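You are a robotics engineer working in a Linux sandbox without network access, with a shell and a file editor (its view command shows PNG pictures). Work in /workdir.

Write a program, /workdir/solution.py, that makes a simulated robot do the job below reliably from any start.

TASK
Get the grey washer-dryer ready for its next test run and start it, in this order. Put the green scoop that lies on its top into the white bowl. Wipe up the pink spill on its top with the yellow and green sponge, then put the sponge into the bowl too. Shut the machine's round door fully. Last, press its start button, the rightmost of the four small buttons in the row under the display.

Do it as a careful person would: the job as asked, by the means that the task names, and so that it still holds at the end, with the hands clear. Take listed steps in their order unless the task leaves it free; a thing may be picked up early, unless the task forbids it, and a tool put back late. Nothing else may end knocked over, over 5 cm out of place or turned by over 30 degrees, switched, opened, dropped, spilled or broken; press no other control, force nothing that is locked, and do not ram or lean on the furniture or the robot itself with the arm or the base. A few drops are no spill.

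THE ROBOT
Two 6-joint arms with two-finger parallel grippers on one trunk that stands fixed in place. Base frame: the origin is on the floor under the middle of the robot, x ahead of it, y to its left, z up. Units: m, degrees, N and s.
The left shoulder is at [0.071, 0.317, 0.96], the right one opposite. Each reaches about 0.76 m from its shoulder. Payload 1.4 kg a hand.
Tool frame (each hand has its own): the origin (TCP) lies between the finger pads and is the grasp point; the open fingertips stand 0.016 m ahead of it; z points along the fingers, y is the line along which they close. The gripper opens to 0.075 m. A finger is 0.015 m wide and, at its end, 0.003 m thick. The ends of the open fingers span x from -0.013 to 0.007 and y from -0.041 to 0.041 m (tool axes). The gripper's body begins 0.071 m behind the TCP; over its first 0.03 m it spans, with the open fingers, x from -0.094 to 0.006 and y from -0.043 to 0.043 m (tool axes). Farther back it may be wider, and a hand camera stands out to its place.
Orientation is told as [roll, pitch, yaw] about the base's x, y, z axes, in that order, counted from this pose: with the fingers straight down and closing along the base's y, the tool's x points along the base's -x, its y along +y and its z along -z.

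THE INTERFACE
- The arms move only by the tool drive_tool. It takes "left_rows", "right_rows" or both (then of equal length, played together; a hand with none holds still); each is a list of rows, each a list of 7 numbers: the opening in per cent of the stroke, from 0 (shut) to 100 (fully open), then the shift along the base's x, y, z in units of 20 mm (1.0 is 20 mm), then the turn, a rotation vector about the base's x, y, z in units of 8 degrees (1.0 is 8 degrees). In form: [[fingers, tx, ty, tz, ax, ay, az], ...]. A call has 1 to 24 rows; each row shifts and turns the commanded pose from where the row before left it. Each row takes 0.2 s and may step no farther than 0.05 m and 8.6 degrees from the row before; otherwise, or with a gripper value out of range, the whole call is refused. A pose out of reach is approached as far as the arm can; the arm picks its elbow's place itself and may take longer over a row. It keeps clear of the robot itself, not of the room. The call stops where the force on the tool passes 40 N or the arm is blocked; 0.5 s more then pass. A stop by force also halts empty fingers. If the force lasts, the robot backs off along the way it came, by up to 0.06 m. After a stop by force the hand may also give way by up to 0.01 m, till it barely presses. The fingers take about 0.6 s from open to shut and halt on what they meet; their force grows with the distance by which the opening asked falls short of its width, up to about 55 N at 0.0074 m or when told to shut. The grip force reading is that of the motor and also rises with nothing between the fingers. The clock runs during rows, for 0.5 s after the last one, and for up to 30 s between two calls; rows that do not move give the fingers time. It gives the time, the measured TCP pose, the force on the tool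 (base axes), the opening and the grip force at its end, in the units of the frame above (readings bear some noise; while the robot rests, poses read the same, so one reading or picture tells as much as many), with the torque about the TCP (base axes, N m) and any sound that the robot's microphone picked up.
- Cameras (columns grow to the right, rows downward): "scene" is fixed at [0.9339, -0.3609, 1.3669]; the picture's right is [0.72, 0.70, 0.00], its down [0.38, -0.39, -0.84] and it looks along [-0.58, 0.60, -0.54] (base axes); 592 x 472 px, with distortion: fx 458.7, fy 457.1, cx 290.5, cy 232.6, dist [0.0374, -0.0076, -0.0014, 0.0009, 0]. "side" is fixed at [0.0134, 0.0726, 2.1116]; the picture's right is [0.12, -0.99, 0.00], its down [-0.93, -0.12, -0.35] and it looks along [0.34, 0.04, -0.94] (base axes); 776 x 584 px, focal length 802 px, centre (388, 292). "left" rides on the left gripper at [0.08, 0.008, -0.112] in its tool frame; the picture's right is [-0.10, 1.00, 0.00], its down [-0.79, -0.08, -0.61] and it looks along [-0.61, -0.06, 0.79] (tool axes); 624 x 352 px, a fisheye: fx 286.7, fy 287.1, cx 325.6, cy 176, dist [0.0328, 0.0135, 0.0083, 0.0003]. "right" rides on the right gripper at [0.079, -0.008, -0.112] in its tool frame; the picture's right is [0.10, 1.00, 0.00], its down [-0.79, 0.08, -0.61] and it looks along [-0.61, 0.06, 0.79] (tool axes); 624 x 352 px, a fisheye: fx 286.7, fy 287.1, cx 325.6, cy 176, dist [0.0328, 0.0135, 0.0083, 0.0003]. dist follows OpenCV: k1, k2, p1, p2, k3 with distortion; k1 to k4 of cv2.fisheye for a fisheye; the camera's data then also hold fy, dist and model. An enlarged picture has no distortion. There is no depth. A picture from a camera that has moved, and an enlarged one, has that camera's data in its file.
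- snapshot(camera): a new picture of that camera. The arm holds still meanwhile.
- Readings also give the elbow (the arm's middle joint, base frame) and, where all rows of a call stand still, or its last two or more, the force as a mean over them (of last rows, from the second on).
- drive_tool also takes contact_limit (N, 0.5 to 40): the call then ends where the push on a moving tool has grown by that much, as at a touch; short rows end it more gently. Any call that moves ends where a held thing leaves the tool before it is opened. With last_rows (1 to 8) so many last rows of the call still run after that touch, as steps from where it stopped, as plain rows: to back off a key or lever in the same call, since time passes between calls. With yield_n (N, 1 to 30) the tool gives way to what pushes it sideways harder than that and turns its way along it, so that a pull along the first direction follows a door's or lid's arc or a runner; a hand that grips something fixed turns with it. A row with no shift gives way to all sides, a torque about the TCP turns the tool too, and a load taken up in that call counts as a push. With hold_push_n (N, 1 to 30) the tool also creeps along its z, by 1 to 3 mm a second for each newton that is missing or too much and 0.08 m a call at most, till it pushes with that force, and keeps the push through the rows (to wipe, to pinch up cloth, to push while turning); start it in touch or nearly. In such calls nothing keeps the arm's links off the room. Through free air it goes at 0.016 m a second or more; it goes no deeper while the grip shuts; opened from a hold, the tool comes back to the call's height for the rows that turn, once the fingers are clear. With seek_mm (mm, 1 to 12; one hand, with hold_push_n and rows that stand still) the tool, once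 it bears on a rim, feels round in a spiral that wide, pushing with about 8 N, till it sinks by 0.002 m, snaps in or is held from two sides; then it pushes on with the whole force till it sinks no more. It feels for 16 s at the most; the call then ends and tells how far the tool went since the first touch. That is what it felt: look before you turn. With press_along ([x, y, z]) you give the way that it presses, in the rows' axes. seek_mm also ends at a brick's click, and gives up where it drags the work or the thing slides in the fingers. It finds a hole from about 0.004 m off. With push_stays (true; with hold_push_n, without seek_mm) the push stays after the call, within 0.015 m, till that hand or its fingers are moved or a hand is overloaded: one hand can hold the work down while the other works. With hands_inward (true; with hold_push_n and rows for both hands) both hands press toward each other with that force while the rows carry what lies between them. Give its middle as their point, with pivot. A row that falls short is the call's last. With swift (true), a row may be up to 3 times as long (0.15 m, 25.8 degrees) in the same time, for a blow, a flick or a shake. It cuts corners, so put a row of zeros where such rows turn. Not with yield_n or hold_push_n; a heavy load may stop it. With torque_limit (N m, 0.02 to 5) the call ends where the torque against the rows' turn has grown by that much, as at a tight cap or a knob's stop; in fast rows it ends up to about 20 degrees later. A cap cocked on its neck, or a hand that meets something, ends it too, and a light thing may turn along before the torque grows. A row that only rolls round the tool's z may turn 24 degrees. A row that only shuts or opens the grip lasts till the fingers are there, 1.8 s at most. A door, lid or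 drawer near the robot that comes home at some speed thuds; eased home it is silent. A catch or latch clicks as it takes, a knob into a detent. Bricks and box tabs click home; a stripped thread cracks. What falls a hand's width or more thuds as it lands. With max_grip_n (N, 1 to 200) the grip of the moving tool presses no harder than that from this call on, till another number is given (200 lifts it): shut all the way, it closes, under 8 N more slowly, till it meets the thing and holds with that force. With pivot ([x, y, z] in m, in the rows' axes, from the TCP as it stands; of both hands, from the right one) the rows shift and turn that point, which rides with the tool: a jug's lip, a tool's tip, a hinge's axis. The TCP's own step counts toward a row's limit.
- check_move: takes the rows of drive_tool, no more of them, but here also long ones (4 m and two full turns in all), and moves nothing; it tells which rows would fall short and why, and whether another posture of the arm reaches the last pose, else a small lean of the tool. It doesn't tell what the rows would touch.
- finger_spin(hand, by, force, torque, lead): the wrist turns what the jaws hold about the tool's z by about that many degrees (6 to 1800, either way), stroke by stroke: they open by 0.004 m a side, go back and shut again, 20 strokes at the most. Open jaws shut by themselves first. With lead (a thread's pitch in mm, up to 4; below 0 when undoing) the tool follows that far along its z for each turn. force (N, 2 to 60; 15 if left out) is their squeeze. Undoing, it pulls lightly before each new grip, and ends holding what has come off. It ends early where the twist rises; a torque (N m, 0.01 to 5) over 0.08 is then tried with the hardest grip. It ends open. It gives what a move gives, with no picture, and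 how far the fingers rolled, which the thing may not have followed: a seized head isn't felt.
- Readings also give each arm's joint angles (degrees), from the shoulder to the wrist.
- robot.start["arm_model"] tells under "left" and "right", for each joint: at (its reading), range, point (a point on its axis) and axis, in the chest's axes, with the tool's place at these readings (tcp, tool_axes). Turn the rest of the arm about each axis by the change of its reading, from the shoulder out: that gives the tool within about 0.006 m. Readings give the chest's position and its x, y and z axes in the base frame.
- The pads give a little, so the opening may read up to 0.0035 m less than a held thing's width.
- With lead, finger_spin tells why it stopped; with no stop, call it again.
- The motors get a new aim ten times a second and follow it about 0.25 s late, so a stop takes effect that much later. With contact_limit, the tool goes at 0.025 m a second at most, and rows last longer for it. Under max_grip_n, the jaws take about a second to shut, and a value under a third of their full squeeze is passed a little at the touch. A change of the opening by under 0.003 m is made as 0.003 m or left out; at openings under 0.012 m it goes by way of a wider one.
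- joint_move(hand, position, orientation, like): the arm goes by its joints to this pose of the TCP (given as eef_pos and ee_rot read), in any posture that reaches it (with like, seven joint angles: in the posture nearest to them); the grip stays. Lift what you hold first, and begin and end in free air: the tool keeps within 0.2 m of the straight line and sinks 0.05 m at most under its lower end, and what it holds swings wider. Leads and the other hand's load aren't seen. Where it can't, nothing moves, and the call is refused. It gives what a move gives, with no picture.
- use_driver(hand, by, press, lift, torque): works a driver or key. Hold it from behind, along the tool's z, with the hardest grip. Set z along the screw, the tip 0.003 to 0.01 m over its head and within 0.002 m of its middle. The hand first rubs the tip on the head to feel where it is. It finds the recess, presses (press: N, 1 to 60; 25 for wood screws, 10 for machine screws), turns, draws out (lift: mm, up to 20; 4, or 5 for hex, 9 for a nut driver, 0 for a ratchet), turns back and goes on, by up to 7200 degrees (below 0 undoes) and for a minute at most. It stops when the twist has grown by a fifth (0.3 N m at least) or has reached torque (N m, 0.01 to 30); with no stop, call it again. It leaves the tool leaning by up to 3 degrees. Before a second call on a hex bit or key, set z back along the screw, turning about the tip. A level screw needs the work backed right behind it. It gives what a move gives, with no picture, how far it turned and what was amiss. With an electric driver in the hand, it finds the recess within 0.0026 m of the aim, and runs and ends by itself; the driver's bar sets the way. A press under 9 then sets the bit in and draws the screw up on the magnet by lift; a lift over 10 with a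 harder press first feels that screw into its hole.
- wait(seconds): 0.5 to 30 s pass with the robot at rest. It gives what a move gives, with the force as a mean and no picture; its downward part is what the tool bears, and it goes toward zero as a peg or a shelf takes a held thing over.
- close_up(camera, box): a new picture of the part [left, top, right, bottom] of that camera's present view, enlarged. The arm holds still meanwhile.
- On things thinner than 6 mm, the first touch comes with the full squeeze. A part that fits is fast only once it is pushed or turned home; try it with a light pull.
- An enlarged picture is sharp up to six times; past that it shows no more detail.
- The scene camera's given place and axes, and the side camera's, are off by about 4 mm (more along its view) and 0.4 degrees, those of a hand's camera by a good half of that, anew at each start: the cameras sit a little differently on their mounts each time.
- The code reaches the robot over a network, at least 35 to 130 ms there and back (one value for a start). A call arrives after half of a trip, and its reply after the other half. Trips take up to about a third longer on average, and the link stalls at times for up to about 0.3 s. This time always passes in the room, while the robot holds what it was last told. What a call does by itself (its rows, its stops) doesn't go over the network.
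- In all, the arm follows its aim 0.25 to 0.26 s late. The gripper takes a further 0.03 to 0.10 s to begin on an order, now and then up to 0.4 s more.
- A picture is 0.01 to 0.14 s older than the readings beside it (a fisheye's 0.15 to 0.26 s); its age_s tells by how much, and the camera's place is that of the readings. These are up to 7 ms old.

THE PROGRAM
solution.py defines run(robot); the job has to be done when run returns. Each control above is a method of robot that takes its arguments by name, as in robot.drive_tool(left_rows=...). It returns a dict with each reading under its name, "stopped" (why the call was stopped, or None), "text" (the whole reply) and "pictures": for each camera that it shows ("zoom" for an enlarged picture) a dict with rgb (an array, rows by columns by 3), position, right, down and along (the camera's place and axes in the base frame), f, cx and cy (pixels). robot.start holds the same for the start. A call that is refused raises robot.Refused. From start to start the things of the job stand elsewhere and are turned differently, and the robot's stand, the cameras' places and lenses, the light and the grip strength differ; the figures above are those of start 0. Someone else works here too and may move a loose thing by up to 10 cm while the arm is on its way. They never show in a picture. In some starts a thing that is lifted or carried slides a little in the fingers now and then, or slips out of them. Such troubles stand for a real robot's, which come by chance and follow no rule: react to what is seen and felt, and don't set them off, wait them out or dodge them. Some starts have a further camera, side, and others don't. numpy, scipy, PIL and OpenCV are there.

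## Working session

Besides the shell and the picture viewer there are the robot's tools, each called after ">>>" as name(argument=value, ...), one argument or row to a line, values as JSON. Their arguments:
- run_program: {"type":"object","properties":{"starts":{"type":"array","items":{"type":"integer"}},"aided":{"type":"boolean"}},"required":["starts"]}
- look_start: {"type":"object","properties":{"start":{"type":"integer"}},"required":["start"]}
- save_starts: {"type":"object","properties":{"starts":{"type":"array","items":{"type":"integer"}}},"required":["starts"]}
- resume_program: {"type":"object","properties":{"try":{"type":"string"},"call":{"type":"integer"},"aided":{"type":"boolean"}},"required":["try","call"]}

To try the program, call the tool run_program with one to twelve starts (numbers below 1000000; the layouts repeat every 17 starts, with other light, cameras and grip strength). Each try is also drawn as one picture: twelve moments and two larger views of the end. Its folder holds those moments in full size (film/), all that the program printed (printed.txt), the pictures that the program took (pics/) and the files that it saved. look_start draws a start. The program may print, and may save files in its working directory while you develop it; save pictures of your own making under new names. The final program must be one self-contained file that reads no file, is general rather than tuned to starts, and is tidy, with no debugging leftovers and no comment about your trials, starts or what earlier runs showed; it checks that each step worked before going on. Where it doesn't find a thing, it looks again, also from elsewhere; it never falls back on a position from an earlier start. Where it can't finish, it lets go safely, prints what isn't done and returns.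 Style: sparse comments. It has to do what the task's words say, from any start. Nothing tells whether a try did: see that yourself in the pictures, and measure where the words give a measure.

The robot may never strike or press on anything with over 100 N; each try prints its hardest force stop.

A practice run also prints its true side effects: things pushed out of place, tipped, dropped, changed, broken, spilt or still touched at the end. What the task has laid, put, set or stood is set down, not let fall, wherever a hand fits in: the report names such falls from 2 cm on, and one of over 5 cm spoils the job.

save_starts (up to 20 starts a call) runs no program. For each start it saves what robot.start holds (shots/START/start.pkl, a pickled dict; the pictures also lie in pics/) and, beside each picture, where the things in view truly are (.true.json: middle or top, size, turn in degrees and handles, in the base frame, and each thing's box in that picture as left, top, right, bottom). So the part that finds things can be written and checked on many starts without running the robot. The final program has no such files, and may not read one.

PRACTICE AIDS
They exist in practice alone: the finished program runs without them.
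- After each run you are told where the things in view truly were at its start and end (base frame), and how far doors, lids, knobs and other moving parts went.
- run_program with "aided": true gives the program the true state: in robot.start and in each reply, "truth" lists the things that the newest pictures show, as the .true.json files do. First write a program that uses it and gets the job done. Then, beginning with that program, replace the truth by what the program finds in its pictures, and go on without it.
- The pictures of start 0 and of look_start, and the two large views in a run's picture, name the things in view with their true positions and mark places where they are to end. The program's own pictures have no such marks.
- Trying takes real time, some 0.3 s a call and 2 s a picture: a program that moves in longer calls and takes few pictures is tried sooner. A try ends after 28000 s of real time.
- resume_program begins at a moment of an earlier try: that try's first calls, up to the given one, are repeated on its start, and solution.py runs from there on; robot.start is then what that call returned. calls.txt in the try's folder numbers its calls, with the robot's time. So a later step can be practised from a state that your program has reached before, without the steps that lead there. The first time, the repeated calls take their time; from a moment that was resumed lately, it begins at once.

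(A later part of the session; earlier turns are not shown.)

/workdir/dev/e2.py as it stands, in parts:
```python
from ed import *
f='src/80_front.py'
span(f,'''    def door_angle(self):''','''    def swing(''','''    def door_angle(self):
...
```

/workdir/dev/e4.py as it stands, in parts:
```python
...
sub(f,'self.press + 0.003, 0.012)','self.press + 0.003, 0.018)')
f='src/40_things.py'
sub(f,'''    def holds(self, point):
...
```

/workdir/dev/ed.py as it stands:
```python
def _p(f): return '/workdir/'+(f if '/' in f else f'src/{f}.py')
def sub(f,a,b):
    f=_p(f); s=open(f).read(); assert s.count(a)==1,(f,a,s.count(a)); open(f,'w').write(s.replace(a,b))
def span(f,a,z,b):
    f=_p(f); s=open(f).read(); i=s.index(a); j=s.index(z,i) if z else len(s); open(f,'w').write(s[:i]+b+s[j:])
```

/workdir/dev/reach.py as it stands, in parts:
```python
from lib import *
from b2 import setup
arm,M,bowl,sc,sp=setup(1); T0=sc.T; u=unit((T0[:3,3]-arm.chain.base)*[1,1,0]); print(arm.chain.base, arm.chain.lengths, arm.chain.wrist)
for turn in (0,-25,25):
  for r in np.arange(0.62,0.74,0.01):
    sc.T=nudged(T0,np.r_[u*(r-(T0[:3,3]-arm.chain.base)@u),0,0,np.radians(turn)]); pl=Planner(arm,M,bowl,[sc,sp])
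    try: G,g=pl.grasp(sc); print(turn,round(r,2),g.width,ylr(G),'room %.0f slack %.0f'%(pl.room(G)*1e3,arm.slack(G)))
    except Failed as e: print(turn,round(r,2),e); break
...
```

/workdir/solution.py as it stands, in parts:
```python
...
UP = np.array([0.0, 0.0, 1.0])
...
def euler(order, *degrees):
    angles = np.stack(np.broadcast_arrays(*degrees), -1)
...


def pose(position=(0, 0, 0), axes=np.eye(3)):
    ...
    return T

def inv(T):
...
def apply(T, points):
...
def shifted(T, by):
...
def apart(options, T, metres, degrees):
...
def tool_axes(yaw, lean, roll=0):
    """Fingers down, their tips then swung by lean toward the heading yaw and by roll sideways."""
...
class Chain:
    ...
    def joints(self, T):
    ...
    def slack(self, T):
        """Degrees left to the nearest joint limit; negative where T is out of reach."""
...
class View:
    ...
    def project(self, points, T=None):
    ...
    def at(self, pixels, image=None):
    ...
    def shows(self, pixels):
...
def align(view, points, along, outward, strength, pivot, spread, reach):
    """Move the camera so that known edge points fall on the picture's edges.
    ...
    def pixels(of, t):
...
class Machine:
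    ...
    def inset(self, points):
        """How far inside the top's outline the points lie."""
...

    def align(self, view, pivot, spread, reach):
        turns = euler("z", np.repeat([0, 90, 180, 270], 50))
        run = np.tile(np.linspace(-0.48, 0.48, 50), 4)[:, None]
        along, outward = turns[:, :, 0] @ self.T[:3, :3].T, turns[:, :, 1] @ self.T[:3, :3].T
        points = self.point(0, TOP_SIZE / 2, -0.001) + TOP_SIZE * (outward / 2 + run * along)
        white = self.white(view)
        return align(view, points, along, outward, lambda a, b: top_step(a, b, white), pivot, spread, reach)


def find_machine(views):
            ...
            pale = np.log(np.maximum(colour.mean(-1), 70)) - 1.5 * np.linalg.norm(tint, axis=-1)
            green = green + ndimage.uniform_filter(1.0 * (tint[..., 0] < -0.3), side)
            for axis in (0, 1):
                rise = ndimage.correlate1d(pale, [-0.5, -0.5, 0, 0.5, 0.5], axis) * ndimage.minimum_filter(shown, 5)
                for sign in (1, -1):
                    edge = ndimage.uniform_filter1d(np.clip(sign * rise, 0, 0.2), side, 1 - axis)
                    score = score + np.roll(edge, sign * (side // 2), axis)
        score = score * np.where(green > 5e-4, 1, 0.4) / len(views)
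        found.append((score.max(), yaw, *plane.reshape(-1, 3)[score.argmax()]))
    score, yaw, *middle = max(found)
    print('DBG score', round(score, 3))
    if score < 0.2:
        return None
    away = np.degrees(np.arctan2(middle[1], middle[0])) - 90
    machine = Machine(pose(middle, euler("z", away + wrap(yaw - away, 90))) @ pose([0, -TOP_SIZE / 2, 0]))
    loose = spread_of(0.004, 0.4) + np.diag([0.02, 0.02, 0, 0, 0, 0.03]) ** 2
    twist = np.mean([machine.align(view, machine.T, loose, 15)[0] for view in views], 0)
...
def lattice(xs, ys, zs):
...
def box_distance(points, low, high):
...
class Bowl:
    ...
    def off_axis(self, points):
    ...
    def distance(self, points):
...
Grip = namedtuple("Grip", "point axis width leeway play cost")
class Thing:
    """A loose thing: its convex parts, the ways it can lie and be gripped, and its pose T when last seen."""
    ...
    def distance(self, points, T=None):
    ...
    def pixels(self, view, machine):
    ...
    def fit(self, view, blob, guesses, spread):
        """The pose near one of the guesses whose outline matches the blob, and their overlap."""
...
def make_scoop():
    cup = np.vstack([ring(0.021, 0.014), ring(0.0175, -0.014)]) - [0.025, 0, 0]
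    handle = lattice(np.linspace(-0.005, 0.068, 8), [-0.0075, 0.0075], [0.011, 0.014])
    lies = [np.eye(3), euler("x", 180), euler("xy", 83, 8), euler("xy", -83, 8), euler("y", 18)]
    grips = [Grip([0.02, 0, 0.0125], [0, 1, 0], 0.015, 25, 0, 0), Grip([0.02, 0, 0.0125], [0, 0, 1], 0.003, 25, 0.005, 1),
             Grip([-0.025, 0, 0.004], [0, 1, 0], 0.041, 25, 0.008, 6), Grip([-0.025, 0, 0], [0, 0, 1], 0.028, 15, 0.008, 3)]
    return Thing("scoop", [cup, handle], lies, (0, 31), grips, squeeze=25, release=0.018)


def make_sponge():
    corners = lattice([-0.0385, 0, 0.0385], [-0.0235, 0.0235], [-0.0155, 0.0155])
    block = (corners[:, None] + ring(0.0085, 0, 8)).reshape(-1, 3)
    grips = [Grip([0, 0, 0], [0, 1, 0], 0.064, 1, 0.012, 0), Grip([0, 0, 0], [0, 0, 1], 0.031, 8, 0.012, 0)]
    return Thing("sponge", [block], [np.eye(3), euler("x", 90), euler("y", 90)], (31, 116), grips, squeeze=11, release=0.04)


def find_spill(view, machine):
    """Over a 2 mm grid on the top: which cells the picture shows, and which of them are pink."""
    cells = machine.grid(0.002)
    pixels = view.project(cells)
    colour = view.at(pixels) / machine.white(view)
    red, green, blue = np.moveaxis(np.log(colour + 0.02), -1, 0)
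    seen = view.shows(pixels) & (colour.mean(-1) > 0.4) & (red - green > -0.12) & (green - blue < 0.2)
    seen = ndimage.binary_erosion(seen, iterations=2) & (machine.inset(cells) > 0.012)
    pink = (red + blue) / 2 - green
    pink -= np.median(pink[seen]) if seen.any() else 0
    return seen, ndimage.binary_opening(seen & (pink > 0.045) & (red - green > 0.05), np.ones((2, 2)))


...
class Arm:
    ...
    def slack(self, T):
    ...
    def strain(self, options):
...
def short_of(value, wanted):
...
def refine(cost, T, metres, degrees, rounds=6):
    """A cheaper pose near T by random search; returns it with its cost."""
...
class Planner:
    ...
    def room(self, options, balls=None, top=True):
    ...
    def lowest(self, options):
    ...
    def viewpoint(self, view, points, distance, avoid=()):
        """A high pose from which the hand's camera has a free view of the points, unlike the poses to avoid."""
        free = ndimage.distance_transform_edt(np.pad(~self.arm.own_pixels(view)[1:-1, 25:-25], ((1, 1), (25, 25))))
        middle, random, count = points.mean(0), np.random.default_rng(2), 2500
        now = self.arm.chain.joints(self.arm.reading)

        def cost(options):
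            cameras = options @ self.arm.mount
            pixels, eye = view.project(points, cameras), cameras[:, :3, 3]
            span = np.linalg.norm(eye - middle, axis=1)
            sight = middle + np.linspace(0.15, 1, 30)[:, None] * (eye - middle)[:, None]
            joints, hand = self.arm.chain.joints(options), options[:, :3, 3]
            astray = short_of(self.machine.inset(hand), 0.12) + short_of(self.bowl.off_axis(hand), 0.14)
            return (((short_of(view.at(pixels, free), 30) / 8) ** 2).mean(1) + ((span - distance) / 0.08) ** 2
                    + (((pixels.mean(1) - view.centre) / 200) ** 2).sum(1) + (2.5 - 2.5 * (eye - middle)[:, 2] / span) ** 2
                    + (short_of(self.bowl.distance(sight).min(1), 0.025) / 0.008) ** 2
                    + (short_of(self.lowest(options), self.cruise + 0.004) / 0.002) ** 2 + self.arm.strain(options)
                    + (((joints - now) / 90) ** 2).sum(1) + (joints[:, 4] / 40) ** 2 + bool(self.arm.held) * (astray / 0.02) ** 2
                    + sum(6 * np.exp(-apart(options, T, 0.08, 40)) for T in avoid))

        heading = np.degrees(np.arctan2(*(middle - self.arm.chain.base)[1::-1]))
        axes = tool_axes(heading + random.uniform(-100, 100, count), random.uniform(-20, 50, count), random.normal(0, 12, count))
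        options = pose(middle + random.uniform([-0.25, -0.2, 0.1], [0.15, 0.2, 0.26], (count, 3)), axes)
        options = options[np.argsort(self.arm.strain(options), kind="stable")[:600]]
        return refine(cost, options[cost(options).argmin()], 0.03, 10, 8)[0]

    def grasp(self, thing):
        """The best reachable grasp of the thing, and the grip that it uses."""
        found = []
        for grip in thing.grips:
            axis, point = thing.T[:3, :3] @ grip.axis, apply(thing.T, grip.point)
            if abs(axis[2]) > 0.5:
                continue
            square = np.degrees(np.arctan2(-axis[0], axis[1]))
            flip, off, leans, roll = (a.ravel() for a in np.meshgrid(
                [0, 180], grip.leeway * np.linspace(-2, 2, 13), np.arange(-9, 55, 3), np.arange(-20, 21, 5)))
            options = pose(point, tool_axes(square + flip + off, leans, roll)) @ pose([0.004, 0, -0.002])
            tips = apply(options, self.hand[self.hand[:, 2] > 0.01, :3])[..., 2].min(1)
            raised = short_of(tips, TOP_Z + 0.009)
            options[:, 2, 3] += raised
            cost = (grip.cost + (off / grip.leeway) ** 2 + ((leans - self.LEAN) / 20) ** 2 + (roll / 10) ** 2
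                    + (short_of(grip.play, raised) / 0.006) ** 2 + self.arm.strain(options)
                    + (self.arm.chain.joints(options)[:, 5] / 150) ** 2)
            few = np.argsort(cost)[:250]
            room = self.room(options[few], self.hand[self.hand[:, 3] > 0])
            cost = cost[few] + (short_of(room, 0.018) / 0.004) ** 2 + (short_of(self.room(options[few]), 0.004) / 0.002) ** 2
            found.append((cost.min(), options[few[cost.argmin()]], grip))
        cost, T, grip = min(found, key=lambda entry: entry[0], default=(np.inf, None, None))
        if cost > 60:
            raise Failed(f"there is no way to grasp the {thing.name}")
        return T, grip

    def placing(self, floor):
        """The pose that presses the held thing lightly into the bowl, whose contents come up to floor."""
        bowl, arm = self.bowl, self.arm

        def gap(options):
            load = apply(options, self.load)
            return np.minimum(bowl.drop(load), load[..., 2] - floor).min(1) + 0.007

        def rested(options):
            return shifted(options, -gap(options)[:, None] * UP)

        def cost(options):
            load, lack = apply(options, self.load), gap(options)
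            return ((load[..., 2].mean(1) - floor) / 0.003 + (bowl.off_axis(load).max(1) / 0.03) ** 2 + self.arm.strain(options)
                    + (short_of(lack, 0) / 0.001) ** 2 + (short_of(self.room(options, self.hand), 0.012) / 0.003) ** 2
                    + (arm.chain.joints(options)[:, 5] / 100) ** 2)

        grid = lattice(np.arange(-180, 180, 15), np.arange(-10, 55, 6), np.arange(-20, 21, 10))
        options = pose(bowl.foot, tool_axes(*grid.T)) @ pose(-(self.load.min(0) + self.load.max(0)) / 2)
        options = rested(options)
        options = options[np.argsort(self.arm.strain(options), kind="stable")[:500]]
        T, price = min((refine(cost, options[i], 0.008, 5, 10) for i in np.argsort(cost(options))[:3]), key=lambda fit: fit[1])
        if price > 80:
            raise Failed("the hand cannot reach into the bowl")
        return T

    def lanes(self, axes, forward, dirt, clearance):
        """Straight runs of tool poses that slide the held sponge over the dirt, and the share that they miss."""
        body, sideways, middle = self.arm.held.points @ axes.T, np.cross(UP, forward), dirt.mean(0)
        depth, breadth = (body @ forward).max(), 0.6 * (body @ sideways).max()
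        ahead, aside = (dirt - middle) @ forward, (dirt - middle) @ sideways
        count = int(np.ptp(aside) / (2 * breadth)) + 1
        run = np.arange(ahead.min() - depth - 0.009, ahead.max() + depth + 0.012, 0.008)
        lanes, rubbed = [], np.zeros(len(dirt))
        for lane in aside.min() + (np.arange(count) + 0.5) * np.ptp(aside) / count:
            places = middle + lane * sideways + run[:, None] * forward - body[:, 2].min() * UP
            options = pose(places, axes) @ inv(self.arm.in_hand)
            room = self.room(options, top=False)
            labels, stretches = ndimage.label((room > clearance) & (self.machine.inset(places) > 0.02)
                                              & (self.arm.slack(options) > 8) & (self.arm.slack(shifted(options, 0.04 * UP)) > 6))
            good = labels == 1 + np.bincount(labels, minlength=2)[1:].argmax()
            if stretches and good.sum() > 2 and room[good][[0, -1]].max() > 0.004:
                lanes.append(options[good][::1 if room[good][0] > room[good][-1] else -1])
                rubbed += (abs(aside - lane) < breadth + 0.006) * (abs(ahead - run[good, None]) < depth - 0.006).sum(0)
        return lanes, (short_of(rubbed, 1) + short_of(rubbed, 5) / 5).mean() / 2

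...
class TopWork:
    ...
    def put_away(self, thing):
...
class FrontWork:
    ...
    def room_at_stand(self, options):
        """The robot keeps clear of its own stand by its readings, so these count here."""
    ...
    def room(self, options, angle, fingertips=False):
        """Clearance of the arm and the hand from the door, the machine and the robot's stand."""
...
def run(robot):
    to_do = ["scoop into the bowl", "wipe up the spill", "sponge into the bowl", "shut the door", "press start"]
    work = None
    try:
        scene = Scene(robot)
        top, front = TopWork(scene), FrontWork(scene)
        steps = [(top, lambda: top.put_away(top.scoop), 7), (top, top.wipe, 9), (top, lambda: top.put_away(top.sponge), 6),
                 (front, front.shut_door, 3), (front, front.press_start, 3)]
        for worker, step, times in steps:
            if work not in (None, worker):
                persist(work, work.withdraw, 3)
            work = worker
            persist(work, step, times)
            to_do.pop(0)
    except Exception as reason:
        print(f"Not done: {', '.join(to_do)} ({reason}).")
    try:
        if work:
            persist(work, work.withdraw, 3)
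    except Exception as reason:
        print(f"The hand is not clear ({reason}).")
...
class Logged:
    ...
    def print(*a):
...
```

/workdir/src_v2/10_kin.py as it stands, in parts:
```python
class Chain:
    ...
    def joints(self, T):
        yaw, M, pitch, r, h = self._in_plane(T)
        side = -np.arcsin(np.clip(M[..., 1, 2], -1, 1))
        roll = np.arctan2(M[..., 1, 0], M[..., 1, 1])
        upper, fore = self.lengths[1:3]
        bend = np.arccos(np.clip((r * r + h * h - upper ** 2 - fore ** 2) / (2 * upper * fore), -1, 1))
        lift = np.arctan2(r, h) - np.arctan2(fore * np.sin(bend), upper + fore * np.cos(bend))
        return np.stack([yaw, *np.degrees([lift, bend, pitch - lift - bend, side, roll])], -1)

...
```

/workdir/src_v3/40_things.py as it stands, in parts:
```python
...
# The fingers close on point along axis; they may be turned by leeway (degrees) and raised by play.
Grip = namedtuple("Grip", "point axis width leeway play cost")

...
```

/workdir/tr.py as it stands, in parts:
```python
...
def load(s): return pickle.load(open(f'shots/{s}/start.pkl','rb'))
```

```bash
cd /workdir; cat > fin.sh <<'E'
#!/bin/bash
cd /workdir; cat src/*.py | grep -v DBG > solution.py; python3 -m py_compile solution.py; wc -l solution.py
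E
chmod +x fin.sh; ./fin.sh; python3 -m pyflakes solution.py 2>&1 | head -3; awk 'length>120{print FILENAME":"FNR": "length}' solution.py | wc -l;  awk 'length>120' solution.py; python3 - <<'E'
import ast,re
s=open('/workdir/solution.py').read(); t=ast.parse(s)
names=set()
for n in ast.walk(t):
    if isinstance(n,(ast.FunctionDef,ast.ClassDef)): names.add(n.name)
    if isinstance(n,ast.Attribute) and isinstance(n.ctx,ast.Store): names.add(n.attr)
    if isinstance(n,ast.Name) and isinstance(n.ctx,ast.Store): names.add(n.id)
loads={n.id for n in ast.walk(t) if isinstance(n,ast.Name) and isinstance(n.ctx,ast.Load)}|{n.attr for n in ast.walk(t) if isinstance(n,ast.Attribute) and isinstance(n.ctx,ast.Load)}
print('unused',names-loads)
for f in ast.walk(t):
    if isinstance(f,ast.FunctionDef):
        st={n.id for n in ast.walk(f) if isinstance(n,ast.Name) and isinstance(n.ctx,ast.Store)}|{a.arg for a in f.args.args}
        ld={n.id for n in ast.walk(f) if isinstance(n,ast.Name) and isinstance(n.ctx,ast.Load)}
        if st-ld-{'_','self'}: print(f.name,st-ld)
E
```

```text
1499 solution.py
python3.13: No module named pyflakes
16
        bend = np.arccos(np.clip((r * r + h * h - upper ** 2 - fore ** 2) / (2 * upper * fore), -1, np.cos(np.radians(12))))
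    grips = [Grip([0.02, 0, 0.0125], [0, 1, 0], 0.015, 25, 0, 0), Grip([0.02, 0, 0.0125], [0, 0, 1], 0.003, 25, 0.005, 1),
             Grip([-0.025, 0, 0.004], [0, 1, 0], 0.041, 25, 0.008, 6), Grip([-0.025, 0, 0], [0, 0, 1], 0.028, 15, 0.008, 3)]
    return Thing("sponge", [block], [np.eye(3), euler("x", 90), euler("y", 90)], (31, 116), grips, squeeze=11, release=0.04)
                    + (((pixels.mean(1) - view.centre) / 200) ** 2).sum(1) + (2.5 - 2.5 * (eye - middle)[:, 2] / span) ** 2
                    + (((joints - now) / 90) ** 2).sum(1) + (joints[:, 4] / 40) ** 2 + bool(self.arm.held) * (astray / 0.02) ** 2
        axes = tool_axes(heading + random.uniform(-100, 100, count), random.uniform(-20, 50, count), random.normal(0, 12, count))
            cost = cost[few] + (short_of(room, 0.018) / 0.004) ** 2 + (short_of(self.room(options[few]), 0.004) / 0.002) ** 2
            return ((load[..., 2].mean(1) - floor) / 0.003 + (bowl.off_axis(load).max(1) / 0.03) ** 2 + self.arm.strain(options)
        T, price = min((refine(cost, options[i], 0.008, 5, 10) for i in np.argsort(cost(options))[:3]), key=lambda fit: fit[1])
                                              & (self.arm.slack(options) > 8) & (self.arm.slack(shifted(options, 0.04 * UP)) > 6))
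            if T is not None and match * self.view.shows(self.view.project(apply(T, thing.points))).mean() > 0.8 - 0.1 * attempt:
            sight = apply(inv(self.machine.T), middle + np.linspace(0, 0.6, 40)[:, None, None, None] * (view.T[:3, 3] - middle))
        plate, trunk = box_distance(points, [-0.1, -0.44, 0.79], [0.17, 0.44, 0.87]), np.hypot(points[..., 0], points[..., 1]) - 0.09
        return np.minimum((np.minimum(self.door.distance(points, angle), cabinet) - radii).min(1), self.room_at_stand(options))
        steps = [(top, lambda: top.put_away(top.scoop), 7), (top, top.wipe, 9), (top, lambda: top.put_away(top.sponge), 6),
unused {'__init__', '_'}
align {'reach'}
```

```bash
cd /workdir/dev; cat > t.py <<'E'
from ed import *
sub('10_kin', """        bend = np.arccos(np.clip((r * r + h * h - upper ** 2 - fore ** 2) / (2 * upper * fore), -1, np.cos(np.radians(12))))
""", """        bend = np.arccos(np.clip((r * r + h * h - upper ** 2 - fore ** 2) / (2 * upper * fore), -1, 1))
        bend = np.maximum(bend, np.radians(12))
""")
span('40_things', "    grips = [Grip([0.02, 0, 0.0125], [0, 1, 0]", '    return Thing("scoop"', """    grips = [Grip([0.02, 0, 0.0125], [0, 1, 0], width=0.015, leeway=25, play=0, cost=0),
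             Grip([0.02, 0, 0.0125], [0, 0, 1], width=0.003, leeway=25, play=0.005, cost=1),
             Grip([-0.025, 0, 0.004], [0, 1, 0], width=0.041, leeway=25, play=0.008, cost=6),
             Grip([-0.025, 0, 0], [0, 0, 1], width=0.028, leeway=15, play=0.008, cost=3)]
""")
span('40_things', "    grips = [Grip([0, 0, 0], [0, 1, 0], 0.064", '\n\ndef find_spill', """    lies = [np.eye(3), euler("x", 90), euler("y", 90)]
    grips = [Grip([0, 0, 0], [0, 1, 0], width=0.064, leeway=1, play=0.012, cost=0),
             Grip([0, 0, 0], [0, 0, 1], width=0.031, leeway=8, play=0.012, cost=0)]
    return Thing("sponge", [block], lies, (31, 116), grips, squeeze=11, release=0.04)
""")
span('60_plan', "            return (((short_of(view.at(pixels, free), 30)", "        options = options[np.argsort(self.arm.strain(options), kind=\"stable\")[:600]]", """            framing = (((short_of(view.at(pixels, free), 30) / 8) ** 2).mean(1) + ((span - distance) / 0.08) ** 2
                       + (((pixels.mean(1) - view.centre) / 200) ** 2).sum(1)
                       + (2.5 - 2.5 * (eye - middle)[:, 2] / span) ** 2
                       + (short_of(self.bowl.distance(sight).min(1), 0.025) / 0.008) ** 2)
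            posture = self.arm.strain(options) + (((joints - now) / 90) ** 2).sum(1) + (joints[:, 4] / 40) ** 2
            risk = ((short_of(self.lowest(options), self.cruise + 0.004) / 0.002) ** 2
                    + bool(self.arm.held) * (astray / 0.02) ** 2)
            return framing + posture + risk + sum(6 * np.exp(-apart(options, T, 0.08, 40)) for T in avoid)

        heading = np.degrees(np.arctan2(*(middle - self.arm.chain.base)[1::-1]))
        yaws, leans = heading + random.uniform(-100, 100, count), random.uniform(-20, 50, count)
        axes = tool_axes(yaws, leans, random.normal(0, 12, count))
        options = pose(middle + random.uniform([-0.25, -0.2, 0.1], [0.15, 0.2, 0.26], (count, 3)), axes)
""")
span('60_plan', "            room = self.room(options[few], self.hand[self.hand[:, 3] > 0])", "            found.append(", """            body_room, room = self.room(options[few], self.hand[self.hand[:, 3] > 0]), self.room(options[few])
            cost = cost[few] + (short_of(body_room, 0.018) / 0.004) ** 2 + (short_of(room, 0.004) / 0.002) ** 2
""")
span('60_plan', "            return ((load[..., 2].mean(1) - floor)", "\n        grid = lattice(", """            return ((load[..., 2].mean(1) - floor) / 0.003 + (bowl.off_axis(load).max(1) / 0.03) ** 2
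                    + (short_of(lack, 0) / 0.001) ** 2 + (short_of(self.room(options, self.hand), 0.012) / 0.003) ** 2
                    + arm.strain(options) + (arm.chain.joints(options)[:, 5] / 100) ** 2)
""")
sub('60_plan', """        T, price = min((refine(cost, options[i], 0.008, 5, 10) for i in np.argsort(cost(options))[:3]), key=lambda fit: fit[1])
""", """        fits = [refine(cost, options[i], 0.008, 5, 10) for i in np.argsort(cost(options))[:3]]
        T, price = min(fits, key=lambda fit: fit[1])
""")
span('60_plan', "            labels, stretches = ndimage.label(", "            good = labels", """            reachable = (self.arm.slack(options) > 8) & (self.arm.slack(shifted(options, 0.04 * UP)) > 6)
            labels, stretches = ndimage.label(reachable & (room > clearance) & (self.machine.inset(places) > 0.02))
""")
sub('70_top', """            if T is not None and match * self.view.shows(self.view.project(apply(T, thing.points))).mean() > 0.8 - 0.1 * attempt:
""", """            in_view = 0 if T is None else self.view.shows(self.view.project(apply(T, thing.points))).mean()
            if match * in_view > 0.8 - 0.1 * attempt:
""")
sub('80_front', """            sight = apply(inv(self.machine.T), middle + np.linspace(0, 0.6, 40)[:, None, None, None] * (view.T[:3, 3] - middle))
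""", """            sight = apply(inv(self.machine.T), np.linspace(middle, 0.4 * middle + 0.6 * view.T[:3, 3], 40))
""")
sub('80_front', """        plate, trunk = box_distance(points, [-0.1, -0.44, 0.79], [0.17, 0.44, 0.87]), np.hypot(points[..., 0], points[..., 1]) - 0.09
""", """        plate = box_distance(points, [-0.1, -0.44, 0.79], [0.17, 0.44, 0.87])
        trunk = np.linalg.norm(points[..., :2], axis=-1) - 0.09
""")
sub('80_front', """        return np.minimum((np.minimum(self.door.distance(points, angle), cabinet) - radii).min(1), self.room_at_stand(options))
""", """        gaps = np.minimum(self.door.distance(points, angle), cabinet) - radii
        return np.minimum(gaps.min(1), self.room_at_stand(options))
""")
sub('80_front', """    def align(self, view, pivot, spread, reach):
        self.seen""", """    def align(self, view, pivot, spread, _reach):
        self.seen""")
span('90_run', "        steps = [", "        for worker", """        steps = [(top, lambda: top.put_away(top.scoop), 7),
                 (top, top.wipe, 9),
                 (top, lambda: top.put_away(top.sponge), 6),
                 (front, front.shut_door, 3),
                 (front, front.press_start, 4)]
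""")
E
python3 t.py; cd ..; grep -n "\.width" src/*.py | grep -i grip; ./fin.sh; awk 'length>120' solution.py; grep -n '#' solution.py
```

```text
1514 solution.py
339:    UNSEEN = (9.0, 0.0)  # in nobody's way
402:# The fingers close on point along axis; they may be turned by leeway (degrees) and raised by play.
599:        # The reading's error: an offset in each joint, and a twist in the base frame.
740:    LEAN = 32  # leaning more, the hand's camera meets the rim when the fingers are in the bowl
748:        # The soft arm sags, and a load may slide or swing down in the fingers.
```

```bash
cd /workdir; sed -i -E 's/ width=[0-9.]+, leeway/ leeway/; s/"point axis width leeway/"point axis leeway/' src/40_things.py; sed -i 's/g\.width/g.cost/' dev/c1.py dev/reach.py; grep -n "Grip" src/*.py; ./fin.sh; rm -rf src_v4; cp -r src src_v4; cp solution.py final_v4.py
```

```text
src/40_things.py:85:Grip = namedtuple("Grip", "point axis leeway play cost")
src/40_things.py:183:    grips = [Grip([0.02, 0, 0.0125], [0, 1, 0], leeway=25, play=0, cost=0),
src/40_things.py:184:             Grip([0.02, 0, 0.0125], [0, 0, 1], leeway=25, play=0.005, cost=1),
src/40_things.py:185:             Grip([-0.025, 0, 0.004], [0, 1, 0], leeway=25, play=0.008, cost=6),
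src/40_things.py:186:             Grip([-0.025, 0, 0], [0, 0, 1], leeway=15, play=0.008, cost=3)]
src/40_things.py:194:    grips = [Grip([0, 0, 0], [0, 1, 0], leeway=1, play=0.012, cost=0),
src/40_things.py:195:             Grip([0, 0, 0], [0, 0, 1], leeway=8, play=0.012, cost=0)]
1514 solution.py
```

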